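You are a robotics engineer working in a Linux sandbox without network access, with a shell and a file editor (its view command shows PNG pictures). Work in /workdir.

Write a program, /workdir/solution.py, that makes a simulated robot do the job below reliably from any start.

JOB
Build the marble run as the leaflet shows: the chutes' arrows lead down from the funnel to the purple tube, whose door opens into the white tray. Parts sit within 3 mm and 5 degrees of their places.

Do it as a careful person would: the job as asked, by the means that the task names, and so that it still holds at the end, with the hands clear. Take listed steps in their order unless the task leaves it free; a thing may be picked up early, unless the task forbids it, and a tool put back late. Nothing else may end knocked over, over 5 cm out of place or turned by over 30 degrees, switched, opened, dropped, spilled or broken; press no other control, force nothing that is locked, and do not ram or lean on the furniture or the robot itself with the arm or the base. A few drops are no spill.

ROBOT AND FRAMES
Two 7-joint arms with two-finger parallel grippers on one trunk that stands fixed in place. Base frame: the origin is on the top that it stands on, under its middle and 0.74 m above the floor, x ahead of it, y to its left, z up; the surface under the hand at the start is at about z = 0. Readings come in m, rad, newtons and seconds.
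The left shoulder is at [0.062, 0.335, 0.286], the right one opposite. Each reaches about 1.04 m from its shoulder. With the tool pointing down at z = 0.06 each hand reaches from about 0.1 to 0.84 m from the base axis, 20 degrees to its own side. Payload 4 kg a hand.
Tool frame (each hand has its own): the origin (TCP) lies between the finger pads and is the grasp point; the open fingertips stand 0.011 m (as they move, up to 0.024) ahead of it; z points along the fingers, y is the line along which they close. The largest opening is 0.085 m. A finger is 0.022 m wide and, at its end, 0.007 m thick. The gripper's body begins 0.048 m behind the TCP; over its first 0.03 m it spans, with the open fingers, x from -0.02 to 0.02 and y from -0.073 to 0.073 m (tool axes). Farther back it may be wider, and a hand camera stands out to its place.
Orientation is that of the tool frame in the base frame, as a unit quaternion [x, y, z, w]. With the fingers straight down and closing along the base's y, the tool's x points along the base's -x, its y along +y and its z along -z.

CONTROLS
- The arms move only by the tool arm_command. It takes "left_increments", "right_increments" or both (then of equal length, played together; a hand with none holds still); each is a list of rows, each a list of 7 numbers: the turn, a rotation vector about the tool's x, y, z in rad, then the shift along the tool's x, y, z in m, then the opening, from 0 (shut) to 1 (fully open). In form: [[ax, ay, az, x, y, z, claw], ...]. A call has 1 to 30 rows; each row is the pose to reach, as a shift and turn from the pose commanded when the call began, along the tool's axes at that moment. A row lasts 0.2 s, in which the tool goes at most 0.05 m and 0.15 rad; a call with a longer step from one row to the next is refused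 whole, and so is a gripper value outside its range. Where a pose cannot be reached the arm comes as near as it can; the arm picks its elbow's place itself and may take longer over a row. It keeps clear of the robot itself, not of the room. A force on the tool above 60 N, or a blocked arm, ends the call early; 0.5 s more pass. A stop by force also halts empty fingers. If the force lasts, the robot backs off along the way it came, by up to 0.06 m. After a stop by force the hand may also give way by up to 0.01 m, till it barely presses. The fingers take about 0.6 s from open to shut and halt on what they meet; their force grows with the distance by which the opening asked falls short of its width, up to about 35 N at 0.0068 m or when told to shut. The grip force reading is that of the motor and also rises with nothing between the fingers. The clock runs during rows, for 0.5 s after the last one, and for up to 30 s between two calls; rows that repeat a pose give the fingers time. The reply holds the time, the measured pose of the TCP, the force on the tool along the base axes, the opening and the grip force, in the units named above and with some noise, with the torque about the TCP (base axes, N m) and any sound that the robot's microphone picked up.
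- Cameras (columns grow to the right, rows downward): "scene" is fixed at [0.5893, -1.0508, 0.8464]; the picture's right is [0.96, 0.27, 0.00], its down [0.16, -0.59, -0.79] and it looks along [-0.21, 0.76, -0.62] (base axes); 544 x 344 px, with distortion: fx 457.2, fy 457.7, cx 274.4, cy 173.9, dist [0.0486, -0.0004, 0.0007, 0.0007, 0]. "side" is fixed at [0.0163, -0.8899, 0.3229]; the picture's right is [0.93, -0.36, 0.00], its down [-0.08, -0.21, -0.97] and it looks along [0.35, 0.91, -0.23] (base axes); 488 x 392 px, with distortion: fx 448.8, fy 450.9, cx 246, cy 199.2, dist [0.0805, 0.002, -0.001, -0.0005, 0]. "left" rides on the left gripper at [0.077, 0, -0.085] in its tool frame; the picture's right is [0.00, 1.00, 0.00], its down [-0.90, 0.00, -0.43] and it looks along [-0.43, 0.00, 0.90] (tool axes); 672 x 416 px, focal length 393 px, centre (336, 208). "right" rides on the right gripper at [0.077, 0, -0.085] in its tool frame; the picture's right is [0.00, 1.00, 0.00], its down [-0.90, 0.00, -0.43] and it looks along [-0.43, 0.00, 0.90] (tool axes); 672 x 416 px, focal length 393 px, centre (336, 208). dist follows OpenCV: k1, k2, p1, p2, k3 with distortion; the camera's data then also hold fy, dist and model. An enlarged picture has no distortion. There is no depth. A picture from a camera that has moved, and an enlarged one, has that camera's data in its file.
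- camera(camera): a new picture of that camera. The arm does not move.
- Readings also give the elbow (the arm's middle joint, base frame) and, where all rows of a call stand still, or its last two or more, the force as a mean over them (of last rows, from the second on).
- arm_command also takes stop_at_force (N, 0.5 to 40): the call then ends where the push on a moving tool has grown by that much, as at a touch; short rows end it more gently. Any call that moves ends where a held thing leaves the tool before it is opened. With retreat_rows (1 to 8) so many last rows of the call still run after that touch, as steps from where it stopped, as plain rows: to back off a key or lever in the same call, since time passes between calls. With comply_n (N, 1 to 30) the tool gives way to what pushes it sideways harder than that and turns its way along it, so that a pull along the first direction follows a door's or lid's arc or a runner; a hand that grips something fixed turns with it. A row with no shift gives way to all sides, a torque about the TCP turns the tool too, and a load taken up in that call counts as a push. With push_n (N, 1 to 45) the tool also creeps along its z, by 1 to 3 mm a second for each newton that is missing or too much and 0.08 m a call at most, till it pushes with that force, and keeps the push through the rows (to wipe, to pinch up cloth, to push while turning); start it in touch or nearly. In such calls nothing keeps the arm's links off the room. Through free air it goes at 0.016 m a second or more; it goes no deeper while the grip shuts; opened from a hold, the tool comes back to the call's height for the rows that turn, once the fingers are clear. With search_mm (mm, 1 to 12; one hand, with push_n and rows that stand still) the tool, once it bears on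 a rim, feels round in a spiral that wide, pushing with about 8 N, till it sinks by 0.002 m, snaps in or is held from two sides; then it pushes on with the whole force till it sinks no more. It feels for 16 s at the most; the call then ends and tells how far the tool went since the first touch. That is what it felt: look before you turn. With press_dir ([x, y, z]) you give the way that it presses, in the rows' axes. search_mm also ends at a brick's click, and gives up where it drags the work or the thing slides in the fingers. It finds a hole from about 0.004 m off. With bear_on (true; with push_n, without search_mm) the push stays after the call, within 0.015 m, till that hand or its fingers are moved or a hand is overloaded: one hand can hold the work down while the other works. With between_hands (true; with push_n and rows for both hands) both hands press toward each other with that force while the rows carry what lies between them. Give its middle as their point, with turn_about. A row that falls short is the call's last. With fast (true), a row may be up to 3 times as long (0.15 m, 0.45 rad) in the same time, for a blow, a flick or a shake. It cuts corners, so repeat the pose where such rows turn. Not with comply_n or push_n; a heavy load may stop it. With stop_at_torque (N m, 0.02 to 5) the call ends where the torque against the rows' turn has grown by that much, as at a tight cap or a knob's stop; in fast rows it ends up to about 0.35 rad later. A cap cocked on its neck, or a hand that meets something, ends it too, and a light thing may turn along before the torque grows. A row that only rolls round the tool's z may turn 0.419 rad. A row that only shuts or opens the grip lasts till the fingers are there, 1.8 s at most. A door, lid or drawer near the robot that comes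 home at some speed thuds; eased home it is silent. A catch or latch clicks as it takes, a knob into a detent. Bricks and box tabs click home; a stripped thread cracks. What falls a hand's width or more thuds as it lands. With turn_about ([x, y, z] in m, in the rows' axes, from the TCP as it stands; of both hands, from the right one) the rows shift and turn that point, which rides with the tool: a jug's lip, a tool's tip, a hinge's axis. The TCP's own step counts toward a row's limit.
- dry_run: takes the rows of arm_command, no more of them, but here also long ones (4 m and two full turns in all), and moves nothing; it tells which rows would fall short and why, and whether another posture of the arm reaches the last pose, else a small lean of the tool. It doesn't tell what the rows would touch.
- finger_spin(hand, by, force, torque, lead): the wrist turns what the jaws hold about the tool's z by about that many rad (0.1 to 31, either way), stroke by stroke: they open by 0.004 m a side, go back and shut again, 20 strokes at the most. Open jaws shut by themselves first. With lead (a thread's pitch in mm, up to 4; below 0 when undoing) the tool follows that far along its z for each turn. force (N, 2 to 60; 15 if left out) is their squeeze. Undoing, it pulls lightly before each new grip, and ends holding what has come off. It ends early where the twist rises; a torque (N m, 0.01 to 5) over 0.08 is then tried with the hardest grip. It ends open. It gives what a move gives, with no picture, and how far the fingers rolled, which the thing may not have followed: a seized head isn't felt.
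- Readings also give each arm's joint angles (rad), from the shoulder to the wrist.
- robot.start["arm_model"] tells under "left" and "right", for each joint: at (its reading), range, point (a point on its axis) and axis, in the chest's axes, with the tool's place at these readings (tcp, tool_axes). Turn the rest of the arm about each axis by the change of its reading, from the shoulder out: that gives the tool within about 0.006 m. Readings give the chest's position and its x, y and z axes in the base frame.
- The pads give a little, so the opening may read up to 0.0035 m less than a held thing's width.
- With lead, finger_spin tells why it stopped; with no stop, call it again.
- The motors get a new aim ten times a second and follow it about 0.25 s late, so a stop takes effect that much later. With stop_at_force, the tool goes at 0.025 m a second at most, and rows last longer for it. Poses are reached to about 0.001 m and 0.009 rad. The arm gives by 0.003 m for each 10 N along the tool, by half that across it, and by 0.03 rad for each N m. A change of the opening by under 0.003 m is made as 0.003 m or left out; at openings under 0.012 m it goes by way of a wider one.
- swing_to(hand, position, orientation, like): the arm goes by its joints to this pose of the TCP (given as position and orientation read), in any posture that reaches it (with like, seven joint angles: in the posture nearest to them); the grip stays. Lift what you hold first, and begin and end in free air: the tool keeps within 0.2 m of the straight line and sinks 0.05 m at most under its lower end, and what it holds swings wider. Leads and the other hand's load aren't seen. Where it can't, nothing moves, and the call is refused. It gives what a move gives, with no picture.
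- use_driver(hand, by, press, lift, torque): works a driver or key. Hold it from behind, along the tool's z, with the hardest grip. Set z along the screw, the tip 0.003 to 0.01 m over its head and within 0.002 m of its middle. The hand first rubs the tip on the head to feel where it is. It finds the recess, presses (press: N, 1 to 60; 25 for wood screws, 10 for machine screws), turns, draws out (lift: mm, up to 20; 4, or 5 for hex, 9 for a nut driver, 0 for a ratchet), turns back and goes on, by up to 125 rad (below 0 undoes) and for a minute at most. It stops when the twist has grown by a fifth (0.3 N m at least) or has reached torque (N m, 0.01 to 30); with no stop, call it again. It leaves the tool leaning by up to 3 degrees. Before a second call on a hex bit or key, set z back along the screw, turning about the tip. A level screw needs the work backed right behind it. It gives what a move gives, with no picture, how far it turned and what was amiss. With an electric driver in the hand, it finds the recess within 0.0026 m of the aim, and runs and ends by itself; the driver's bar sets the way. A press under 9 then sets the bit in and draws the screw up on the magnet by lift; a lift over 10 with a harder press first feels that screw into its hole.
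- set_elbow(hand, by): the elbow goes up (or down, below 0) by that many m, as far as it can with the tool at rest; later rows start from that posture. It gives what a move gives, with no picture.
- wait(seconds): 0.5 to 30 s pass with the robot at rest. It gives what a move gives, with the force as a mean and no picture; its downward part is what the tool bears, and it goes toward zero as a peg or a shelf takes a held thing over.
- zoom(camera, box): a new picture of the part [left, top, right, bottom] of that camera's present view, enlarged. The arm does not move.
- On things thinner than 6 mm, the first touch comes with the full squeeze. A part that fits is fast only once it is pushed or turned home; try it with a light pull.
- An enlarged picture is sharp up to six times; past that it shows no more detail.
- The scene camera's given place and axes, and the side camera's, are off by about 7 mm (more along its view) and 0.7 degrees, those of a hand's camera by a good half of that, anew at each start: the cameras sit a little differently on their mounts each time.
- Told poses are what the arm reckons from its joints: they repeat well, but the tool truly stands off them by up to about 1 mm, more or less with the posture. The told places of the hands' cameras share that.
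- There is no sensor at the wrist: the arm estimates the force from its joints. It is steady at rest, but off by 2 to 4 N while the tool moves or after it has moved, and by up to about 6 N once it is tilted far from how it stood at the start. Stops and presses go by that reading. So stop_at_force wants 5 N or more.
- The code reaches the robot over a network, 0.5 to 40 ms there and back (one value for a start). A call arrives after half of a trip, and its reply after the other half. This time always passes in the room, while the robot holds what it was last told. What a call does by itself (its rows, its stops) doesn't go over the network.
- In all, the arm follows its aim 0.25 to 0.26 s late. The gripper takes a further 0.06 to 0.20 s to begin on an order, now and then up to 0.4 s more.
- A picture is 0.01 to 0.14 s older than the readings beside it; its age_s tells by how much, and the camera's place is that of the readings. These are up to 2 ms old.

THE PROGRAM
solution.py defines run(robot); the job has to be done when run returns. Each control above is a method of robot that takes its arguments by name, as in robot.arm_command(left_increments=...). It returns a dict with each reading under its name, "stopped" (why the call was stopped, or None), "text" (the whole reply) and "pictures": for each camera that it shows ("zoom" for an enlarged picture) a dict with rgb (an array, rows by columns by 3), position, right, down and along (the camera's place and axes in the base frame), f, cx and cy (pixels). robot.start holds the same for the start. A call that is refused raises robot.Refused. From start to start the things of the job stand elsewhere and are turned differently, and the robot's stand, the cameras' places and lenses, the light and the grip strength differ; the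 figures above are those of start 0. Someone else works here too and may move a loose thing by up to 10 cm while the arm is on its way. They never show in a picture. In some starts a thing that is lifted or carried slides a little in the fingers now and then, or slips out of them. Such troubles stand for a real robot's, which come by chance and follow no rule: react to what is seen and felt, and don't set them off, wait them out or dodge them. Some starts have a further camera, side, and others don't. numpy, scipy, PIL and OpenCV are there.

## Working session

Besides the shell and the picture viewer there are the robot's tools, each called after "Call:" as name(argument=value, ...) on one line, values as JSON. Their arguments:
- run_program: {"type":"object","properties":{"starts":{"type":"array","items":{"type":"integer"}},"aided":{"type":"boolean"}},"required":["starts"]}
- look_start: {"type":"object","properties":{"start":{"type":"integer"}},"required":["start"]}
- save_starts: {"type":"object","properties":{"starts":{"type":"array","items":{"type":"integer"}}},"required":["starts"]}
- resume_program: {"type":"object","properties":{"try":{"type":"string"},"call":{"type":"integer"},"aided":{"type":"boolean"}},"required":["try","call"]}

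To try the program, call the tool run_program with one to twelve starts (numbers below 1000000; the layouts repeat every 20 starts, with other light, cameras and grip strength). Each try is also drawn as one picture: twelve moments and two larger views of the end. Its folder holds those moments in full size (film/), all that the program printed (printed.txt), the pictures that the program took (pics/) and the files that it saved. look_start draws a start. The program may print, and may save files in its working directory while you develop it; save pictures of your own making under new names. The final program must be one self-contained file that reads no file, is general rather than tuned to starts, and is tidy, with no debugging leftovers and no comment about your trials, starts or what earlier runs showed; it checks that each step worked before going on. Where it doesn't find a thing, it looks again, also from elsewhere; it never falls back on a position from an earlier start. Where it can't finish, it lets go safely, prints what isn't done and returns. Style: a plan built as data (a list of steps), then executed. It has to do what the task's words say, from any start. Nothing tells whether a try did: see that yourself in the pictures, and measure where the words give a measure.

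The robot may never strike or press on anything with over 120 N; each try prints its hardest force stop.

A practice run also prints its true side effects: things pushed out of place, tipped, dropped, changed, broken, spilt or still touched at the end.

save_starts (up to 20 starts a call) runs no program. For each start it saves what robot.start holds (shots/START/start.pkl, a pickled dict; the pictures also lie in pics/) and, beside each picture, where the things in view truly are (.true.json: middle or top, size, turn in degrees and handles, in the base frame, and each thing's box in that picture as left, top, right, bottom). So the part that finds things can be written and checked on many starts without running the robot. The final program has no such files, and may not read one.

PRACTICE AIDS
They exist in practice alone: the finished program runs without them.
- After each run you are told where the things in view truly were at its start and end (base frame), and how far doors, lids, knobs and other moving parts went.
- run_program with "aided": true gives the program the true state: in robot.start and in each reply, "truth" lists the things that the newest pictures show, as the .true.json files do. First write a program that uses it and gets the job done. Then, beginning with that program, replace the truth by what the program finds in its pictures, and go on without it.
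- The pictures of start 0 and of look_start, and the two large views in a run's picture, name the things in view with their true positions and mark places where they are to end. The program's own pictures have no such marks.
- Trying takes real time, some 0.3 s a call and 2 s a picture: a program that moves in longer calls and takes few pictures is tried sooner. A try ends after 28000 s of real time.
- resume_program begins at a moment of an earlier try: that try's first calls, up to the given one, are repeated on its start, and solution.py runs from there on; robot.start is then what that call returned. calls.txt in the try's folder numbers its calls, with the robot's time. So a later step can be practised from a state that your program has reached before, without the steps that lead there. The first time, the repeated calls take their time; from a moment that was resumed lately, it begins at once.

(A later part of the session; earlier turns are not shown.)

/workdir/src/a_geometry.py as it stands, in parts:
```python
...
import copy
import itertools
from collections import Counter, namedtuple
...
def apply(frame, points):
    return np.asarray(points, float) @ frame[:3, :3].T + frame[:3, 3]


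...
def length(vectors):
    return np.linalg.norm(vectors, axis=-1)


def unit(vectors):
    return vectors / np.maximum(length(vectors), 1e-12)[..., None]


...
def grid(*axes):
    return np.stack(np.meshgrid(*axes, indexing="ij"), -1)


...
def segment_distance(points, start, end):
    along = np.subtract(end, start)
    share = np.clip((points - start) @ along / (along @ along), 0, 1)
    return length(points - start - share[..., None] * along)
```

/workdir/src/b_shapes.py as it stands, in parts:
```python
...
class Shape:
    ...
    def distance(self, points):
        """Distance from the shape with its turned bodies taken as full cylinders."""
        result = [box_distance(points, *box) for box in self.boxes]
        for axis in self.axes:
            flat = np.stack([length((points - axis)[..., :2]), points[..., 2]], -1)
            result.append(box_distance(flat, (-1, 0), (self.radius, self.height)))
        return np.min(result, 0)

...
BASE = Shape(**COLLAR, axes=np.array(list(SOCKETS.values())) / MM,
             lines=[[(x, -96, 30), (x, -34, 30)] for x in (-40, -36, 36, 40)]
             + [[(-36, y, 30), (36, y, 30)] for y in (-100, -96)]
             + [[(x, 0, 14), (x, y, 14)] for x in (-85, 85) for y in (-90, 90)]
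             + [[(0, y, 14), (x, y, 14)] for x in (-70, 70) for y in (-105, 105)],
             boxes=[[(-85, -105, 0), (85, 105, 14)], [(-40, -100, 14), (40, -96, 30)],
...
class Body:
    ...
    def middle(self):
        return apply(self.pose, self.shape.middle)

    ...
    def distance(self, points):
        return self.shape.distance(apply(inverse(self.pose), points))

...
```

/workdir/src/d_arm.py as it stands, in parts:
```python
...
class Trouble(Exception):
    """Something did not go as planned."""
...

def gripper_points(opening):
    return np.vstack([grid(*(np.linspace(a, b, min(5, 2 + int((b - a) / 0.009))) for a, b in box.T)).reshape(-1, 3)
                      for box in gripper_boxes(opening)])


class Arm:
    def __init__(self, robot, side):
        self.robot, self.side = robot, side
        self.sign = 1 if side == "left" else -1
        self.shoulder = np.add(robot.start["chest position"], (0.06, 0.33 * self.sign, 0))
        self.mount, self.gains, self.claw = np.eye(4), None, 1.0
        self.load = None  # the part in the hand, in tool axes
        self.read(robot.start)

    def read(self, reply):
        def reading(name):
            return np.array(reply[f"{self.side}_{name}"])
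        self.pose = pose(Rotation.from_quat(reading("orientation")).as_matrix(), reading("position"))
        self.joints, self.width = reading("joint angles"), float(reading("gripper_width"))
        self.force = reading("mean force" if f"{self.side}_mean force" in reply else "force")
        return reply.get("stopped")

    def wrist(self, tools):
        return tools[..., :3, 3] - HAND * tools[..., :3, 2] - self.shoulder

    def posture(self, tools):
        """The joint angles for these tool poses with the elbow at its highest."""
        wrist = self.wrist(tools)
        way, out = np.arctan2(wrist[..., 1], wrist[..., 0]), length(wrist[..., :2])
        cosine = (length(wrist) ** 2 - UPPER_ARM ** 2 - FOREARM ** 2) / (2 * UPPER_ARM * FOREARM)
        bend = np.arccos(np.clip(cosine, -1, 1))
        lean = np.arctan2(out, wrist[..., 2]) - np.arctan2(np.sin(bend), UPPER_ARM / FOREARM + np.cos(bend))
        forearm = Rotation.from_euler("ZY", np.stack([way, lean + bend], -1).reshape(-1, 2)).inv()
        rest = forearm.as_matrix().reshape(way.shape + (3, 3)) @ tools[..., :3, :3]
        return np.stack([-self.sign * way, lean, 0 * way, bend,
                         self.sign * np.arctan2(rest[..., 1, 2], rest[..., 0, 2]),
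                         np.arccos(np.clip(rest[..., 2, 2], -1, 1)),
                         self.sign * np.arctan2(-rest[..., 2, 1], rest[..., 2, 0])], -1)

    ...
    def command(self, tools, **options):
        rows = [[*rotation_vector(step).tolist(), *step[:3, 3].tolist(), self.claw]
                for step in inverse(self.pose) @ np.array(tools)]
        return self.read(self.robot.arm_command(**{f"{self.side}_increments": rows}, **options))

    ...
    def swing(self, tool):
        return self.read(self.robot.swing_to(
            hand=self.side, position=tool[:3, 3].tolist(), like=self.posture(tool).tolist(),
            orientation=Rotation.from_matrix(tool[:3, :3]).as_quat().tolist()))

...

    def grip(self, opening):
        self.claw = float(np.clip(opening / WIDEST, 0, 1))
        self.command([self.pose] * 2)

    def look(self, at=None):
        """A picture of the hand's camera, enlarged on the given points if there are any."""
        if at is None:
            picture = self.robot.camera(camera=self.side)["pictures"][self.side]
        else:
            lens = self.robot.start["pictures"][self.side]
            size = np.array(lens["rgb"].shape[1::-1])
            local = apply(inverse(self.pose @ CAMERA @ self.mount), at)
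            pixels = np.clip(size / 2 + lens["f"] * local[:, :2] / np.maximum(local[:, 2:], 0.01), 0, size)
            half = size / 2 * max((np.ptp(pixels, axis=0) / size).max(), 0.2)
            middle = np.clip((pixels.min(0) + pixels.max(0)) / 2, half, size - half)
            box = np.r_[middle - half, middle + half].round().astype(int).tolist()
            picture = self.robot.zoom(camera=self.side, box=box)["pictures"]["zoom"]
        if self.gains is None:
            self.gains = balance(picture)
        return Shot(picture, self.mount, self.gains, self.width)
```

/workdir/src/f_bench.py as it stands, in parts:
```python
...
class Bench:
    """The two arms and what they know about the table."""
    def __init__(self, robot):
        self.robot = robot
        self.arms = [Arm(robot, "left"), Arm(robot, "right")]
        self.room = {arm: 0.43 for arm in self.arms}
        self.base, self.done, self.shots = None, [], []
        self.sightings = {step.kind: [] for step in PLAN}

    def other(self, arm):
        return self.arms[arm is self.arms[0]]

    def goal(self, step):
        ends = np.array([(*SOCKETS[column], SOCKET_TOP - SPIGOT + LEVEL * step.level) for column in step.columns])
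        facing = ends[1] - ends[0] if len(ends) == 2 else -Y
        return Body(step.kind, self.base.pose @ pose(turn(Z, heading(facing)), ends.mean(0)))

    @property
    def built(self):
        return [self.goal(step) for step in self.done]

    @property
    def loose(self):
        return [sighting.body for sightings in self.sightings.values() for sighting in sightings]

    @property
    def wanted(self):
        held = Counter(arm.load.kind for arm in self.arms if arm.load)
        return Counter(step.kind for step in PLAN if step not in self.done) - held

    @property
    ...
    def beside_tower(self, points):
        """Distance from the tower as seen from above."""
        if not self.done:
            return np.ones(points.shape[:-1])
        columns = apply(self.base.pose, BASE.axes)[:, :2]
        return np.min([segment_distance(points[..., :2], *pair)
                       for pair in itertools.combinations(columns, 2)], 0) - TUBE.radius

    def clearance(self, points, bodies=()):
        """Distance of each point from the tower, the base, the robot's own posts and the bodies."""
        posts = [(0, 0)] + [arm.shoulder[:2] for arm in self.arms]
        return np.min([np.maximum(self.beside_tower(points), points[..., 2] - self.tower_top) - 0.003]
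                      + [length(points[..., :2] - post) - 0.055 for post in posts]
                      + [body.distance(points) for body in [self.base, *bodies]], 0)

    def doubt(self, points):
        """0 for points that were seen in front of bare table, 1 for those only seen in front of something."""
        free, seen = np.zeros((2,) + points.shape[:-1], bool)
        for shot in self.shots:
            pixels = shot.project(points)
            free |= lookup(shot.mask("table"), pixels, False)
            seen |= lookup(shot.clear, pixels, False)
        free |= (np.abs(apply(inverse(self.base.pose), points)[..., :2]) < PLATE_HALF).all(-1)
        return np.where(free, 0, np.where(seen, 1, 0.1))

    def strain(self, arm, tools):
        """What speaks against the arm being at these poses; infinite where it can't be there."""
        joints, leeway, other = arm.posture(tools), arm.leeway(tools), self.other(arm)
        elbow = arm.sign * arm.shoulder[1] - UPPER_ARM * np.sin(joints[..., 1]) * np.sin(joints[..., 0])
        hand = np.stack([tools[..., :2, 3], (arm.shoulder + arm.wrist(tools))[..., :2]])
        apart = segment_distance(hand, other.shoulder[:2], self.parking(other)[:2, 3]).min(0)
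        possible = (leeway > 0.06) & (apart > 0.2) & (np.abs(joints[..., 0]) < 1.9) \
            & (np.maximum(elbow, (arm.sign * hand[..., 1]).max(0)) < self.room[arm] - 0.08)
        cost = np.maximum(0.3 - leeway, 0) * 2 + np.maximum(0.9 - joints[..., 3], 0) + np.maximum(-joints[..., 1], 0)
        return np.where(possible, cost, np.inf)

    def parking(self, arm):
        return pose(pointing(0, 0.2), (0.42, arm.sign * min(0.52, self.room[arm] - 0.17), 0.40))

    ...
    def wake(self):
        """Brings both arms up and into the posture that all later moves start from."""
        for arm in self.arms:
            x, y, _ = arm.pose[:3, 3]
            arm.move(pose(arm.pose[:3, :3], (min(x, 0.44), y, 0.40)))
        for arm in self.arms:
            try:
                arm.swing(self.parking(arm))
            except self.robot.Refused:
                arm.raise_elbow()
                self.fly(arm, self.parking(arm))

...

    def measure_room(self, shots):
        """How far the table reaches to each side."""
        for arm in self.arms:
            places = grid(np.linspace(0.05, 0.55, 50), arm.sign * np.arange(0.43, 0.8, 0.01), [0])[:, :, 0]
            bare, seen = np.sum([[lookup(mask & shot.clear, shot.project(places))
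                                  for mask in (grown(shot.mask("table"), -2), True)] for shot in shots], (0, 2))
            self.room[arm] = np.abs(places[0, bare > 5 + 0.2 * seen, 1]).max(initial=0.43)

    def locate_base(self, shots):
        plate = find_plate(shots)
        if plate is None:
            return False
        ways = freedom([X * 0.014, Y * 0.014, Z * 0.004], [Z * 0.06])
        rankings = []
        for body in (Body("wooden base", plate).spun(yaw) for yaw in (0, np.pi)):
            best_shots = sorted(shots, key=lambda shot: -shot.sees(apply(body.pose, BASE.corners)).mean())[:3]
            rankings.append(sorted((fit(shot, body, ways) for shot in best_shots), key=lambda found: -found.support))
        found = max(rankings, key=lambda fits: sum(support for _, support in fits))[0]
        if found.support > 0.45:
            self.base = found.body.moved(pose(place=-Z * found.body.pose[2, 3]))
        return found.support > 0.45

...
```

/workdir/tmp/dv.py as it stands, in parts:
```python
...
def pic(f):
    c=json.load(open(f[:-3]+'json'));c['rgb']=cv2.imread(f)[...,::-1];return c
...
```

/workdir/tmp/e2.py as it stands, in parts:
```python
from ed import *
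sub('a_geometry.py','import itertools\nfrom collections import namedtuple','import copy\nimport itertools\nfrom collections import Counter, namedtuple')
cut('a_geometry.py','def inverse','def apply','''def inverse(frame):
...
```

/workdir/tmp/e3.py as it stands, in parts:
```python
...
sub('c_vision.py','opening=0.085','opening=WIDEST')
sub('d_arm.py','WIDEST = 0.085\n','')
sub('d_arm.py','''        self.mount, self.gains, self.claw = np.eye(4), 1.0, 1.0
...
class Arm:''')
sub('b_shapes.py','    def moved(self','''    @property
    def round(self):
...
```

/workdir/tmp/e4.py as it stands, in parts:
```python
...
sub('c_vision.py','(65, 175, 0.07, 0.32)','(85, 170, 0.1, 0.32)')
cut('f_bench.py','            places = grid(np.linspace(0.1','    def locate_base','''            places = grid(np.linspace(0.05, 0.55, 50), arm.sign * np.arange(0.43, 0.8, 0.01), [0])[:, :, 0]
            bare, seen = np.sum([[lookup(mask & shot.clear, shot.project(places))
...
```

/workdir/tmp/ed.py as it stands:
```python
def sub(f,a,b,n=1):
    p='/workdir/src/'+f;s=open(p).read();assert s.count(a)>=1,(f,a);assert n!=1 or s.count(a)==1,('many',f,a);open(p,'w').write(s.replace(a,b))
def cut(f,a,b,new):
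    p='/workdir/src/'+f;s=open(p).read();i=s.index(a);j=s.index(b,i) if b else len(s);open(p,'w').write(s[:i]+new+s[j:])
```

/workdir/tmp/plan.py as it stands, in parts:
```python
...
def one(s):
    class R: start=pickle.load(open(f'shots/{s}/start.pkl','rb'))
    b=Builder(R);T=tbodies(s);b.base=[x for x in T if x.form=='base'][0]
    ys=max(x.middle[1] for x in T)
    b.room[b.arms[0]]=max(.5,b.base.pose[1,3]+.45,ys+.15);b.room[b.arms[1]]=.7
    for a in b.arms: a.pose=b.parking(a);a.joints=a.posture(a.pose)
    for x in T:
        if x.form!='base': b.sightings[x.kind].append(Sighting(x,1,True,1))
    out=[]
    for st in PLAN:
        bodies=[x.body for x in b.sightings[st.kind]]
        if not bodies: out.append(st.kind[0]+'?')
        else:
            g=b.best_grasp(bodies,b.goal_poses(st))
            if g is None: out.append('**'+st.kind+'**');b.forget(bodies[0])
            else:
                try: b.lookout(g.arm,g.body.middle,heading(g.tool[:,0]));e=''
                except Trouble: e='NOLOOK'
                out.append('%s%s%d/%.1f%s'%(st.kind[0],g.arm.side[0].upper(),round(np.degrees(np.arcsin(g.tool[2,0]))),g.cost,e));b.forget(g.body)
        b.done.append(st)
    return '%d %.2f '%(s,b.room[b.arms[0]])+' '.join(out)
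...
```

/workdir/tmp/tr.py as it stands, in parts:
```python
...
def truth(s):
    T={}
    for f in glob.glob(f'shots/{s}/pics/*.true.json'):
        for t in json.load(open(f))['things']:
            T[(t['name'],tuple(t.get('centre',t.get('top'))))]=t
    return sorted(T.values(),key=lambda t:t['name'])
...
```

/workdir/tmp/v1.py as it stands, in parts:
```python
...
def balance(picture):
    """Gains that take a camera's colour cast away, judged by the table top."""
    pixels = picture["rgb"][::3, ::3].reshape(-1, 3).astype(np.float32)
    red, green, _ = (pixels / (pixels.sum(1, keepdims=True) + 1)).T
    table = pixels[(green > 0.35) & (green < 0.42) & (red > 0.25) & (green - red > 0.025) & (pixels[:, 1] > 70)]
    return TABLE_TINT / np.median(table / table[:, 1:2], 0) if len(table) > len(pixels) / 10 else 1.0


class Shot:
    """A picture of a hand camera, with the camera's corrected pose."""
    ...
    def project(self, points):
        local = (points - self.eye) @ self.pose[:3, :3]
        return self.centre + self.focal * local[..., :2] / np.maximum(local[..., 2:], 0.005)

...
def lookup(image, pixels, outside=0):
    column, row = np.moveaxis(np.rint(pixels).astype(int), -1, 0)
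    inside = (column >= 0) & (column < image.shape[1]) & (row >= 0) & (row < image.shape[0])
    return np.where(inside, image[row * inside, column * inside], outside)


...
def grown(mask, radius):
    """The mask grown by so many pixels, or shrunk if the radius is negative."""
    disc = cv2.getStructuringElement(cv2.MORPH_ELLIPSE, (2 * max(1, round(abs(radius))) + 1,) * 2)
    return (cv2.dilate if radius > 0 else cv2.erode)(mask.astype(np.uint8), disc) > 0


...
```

```bash
cd /workdir && cat > tmp/e6.py <<'E'
from ed import *
# ---- shapes
sub('b_shapes.py','''    @property
    def round(self):''','''    @property
    def fallen(self):
        return self.lean > 0.5

    @property
    def round(self):''')
# ---- arm
sub('d_arm.py','''        self.load = None  # the part in the hand, in tool axes
        self.read(robot.start)
''','''        self.load, self.load_width = None, 0.0  # the part in the hand, in tool axes
        self.read(robot.start)

    @property
    def holding(self):
        return self.load is not None and abs(self.width - self.load_width) < 0.0045

    def call(self, control, **arguments):
        try:
            return getattr(self.robot, control)(**arguments)
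        except self.robot.Refused as refusal:
            raise Trouble(f"{control} was refused: {refusal}") from refusal
''')
cut('d_arm.py','        forearm = Rotation.from_euler','        return np.stack([-self.sign * way','''        level = unit(wrist * (1, 1, 0))
        forearm = np.sin(lean + bend)[..., None] * level + np.cos(lean + bend)[..., None] * Z
        hinge = np.cross(Z, level)
        rest = np.stack([np.cross(hinge, forearm), hinge, forearm], -2) @ tools[..., :3, :3]
''')
sub('d_arm.py','self.robot.arm_command(**{','self.call("arm_command", **{')
cut('d_arm.py','        return self.read(self.robot.swing_to(','    def grip(','''        self.read(self.call("swing_to", hand=self.side, position=tool[:3, 3].tolist(),
                            orientation=Rotation.from_matrix(tool[:3, :3]).as_quat().tolist(),
                            like=self.posture(tool).tolist()))

    def raise_elbow(self):
        """Rows let the elbow wander sideways; this puts it back."""
        with contextlib.suppress(Trouble):
            if abs(self.joints[4] - self.posture(self.pose)[4]) > 0.2:
                self.read(self.call("set_elbow", hand=self.side, by=0.15))
            if abs(self.joints[2]) > 0.8:
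                self.swing(self.pose)

''')
sub('d_arm.py','self.robot.camera(camera=self.side)','self.call("camera", camera=self.side)')
sub('d_arm.py','self.robot.zoom(camera=self.side, box=box)','self.call("zoom", camera=self.side, box=box)')
sub('d_arm.py','def gripper_points(','@functools.lru_cache\ndef gripper_points(')
sub('a_geometry.py','import itertools','import functools\nimport itertools')
# ---- bench
sub('f_bench.py','''        self.room = {arm: 0.43 for arm in self.arms}
        self.base, self.done, self.shots = None, [], []
''','''        self.room, self.depth = {arm: 0.43 for arm in self.arms}, 0.45
        self.base, self.done, self.tower_top, self.shots = None, [], 0.0, []
''')
cut('f_bench.py','''    @property
    def loose(self):''','''    @property
    def wanted''','')
cut('f_bench.py','''    @property
    def tower_top(self):''','''        columns = apply(self.base.pose, BASE.axes)''','''    def neighbours(self, body):
        """All loose parts but this one."""
        return [other for sightings in self.sightings.values() for other, *_ in sightings
                if other.kind != body.kind or other.distance(body.middle) > 0.01]

    def beside_tower(self, points):
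        """Distance from the tower as seen from above."""
        if not self.tower_top:
            return np.ones(points.shape[:-1])
''')
cut('f_bench.py','    def clearance(','    def doubt(','''    def clearance(self, points, bodies=()):
        """How near points that come from above get to the robot's posts, the base, the tower and the bodies."""
        posts = [(0, 0)] + [arm.shoulder[:2] for arm in self.arms]
        gaps = np.min([length(points[..., :2] - post) - 0.055 for post in posts], 0).clip(max=0.03)
        for body in [self.base, *self.built, *bodies]:
            lifted = np.maximum(points, (-1, -1, body.middle[2]))
            near = length(lifted - body.middle) < body.shape.reach + gaps
            if near.any():
                gaps[near] = np.minimum(gaps[near], body.distance(lifted[near]))
        return gaps

''')
cut('f_bench.py','        hand = np.stack([tools[..., :2, 3]','        cost = np.maximum(0.3','''        wrist = arm.shoulder + arm.wrist(tools)
        hand = np.stack([tools[..., :2, 3], wrist[..., :2]])
        apart = segment_distance(hand, other.shoulder[:2], self.parking(other)[:2, 3]).min(0)
        possible = ((leeway > 0.06) & (apart > 0.2) & (np.abs(joints[..., 0]) < 1.9)
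                    & (np.maximum(elbow, (arm.sign * hand[..., 1]).max(0)) < self.room[arm] - 0.08)
                    & (wrist[..., 0] + 0.06 < self.depth + 0.45 * np.minimum(wrist[..., 2], 0.3)))
''')
sub('f_bench.py','except self.robot.Refused:','except Trouble:')
cut('f_bench.py','    def measure_room(','    def locate_base(','''    def measure_room(self, shots):
        """How far the bare table reaches to each side, and ahead up to the leaflet."""
        xs, ys = np.arange(0.05, 0.75, 0.01), np.arange(-0.8, 0.8, 0.01)
        places = grid(xs, ys, [0])[:, :, 0]
        bare, seen = np.sum([[lookup(mask & shot.clear, shot.project(places))
                              for mask in (grown(shot.mask("table"), -2), True)] for shot in shots], 0)
        strips = bare[xs < 0.55].sum(0) > 5 + 0.2 * seen[xs < 0.55].sum(0)
        self.room = {arm: (arm.sign * ys[strips]).max(initial=0.43) for arm in self.arms}
        farthest = np.where(bare, xs[:, None], 0).max(0)
        self.depth = max(0.45, np.percentile(farthest[np.abs(ys - 0.05) < 0.35], 25))

''')
E
python3 tmp/e6.py && cat > tmp/w4.py <<'E'
from dv import *
class R: start=pickle.load(open('shots/0/start.pkl','rb'))
for s in range(10):
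    shots=[]
    for n in('left','right'):
        fs=sorted(glob.glob(f'runs/006_start{s}/pics/*{n}.png'))[1:4];g=balance(pic(fs[0]));shots+=[Shot(pic(f),np.eye(4),g) for f in fs]
    b=Bench(R);b.measure_room(shots)
    print(s,np.array(list(b.room.values())),round(b.depth,3),[(t['centre'],t.get('size'),t['yaw']) for t in truth(s) if t['name']=='marble run leaflet'])
E
python3 tmp/w4.py
```

```text
0 [0.52 0.73] 0.55 [([0.654, -0.004, 0.133], [0.42, 0.193, 0.265], -93.0)]
1 [0.48 0.73] 0.56 [([0.658, -0.049, 0.133], [0.42, 0.193, 0.265], -93.0)]
2 [0.43 0.73] 0.58 [([0.676, -0.056, 0.133], [0.42, 0.193, 0.265], -90.0)]
3 [0.63 0.73] 0.57 []
4 [0.51 0.62] 0.45 []
5 [0.68 0.73] 0.49 []
6 [0.72 0.73] 0.56 [([0.666, 0.272, 0.133], [0.42, 0.193, 0.265], -95.0)]
7 [0.53 0.73] 0.54 [([0.643, 0.087, 0.133], [0.42, 0.193, 0.265], -97.0)]
8 [0.63 0.74] 0.56 [([0.663, 0.091, 0.133], [0.42, 0.193, 0.265], -91.0)]
9 [0.58 0.73] 0.56 [([0.659, 0.049, 0.133], [0.42, 0.193, 0.265], -92.0)]
```

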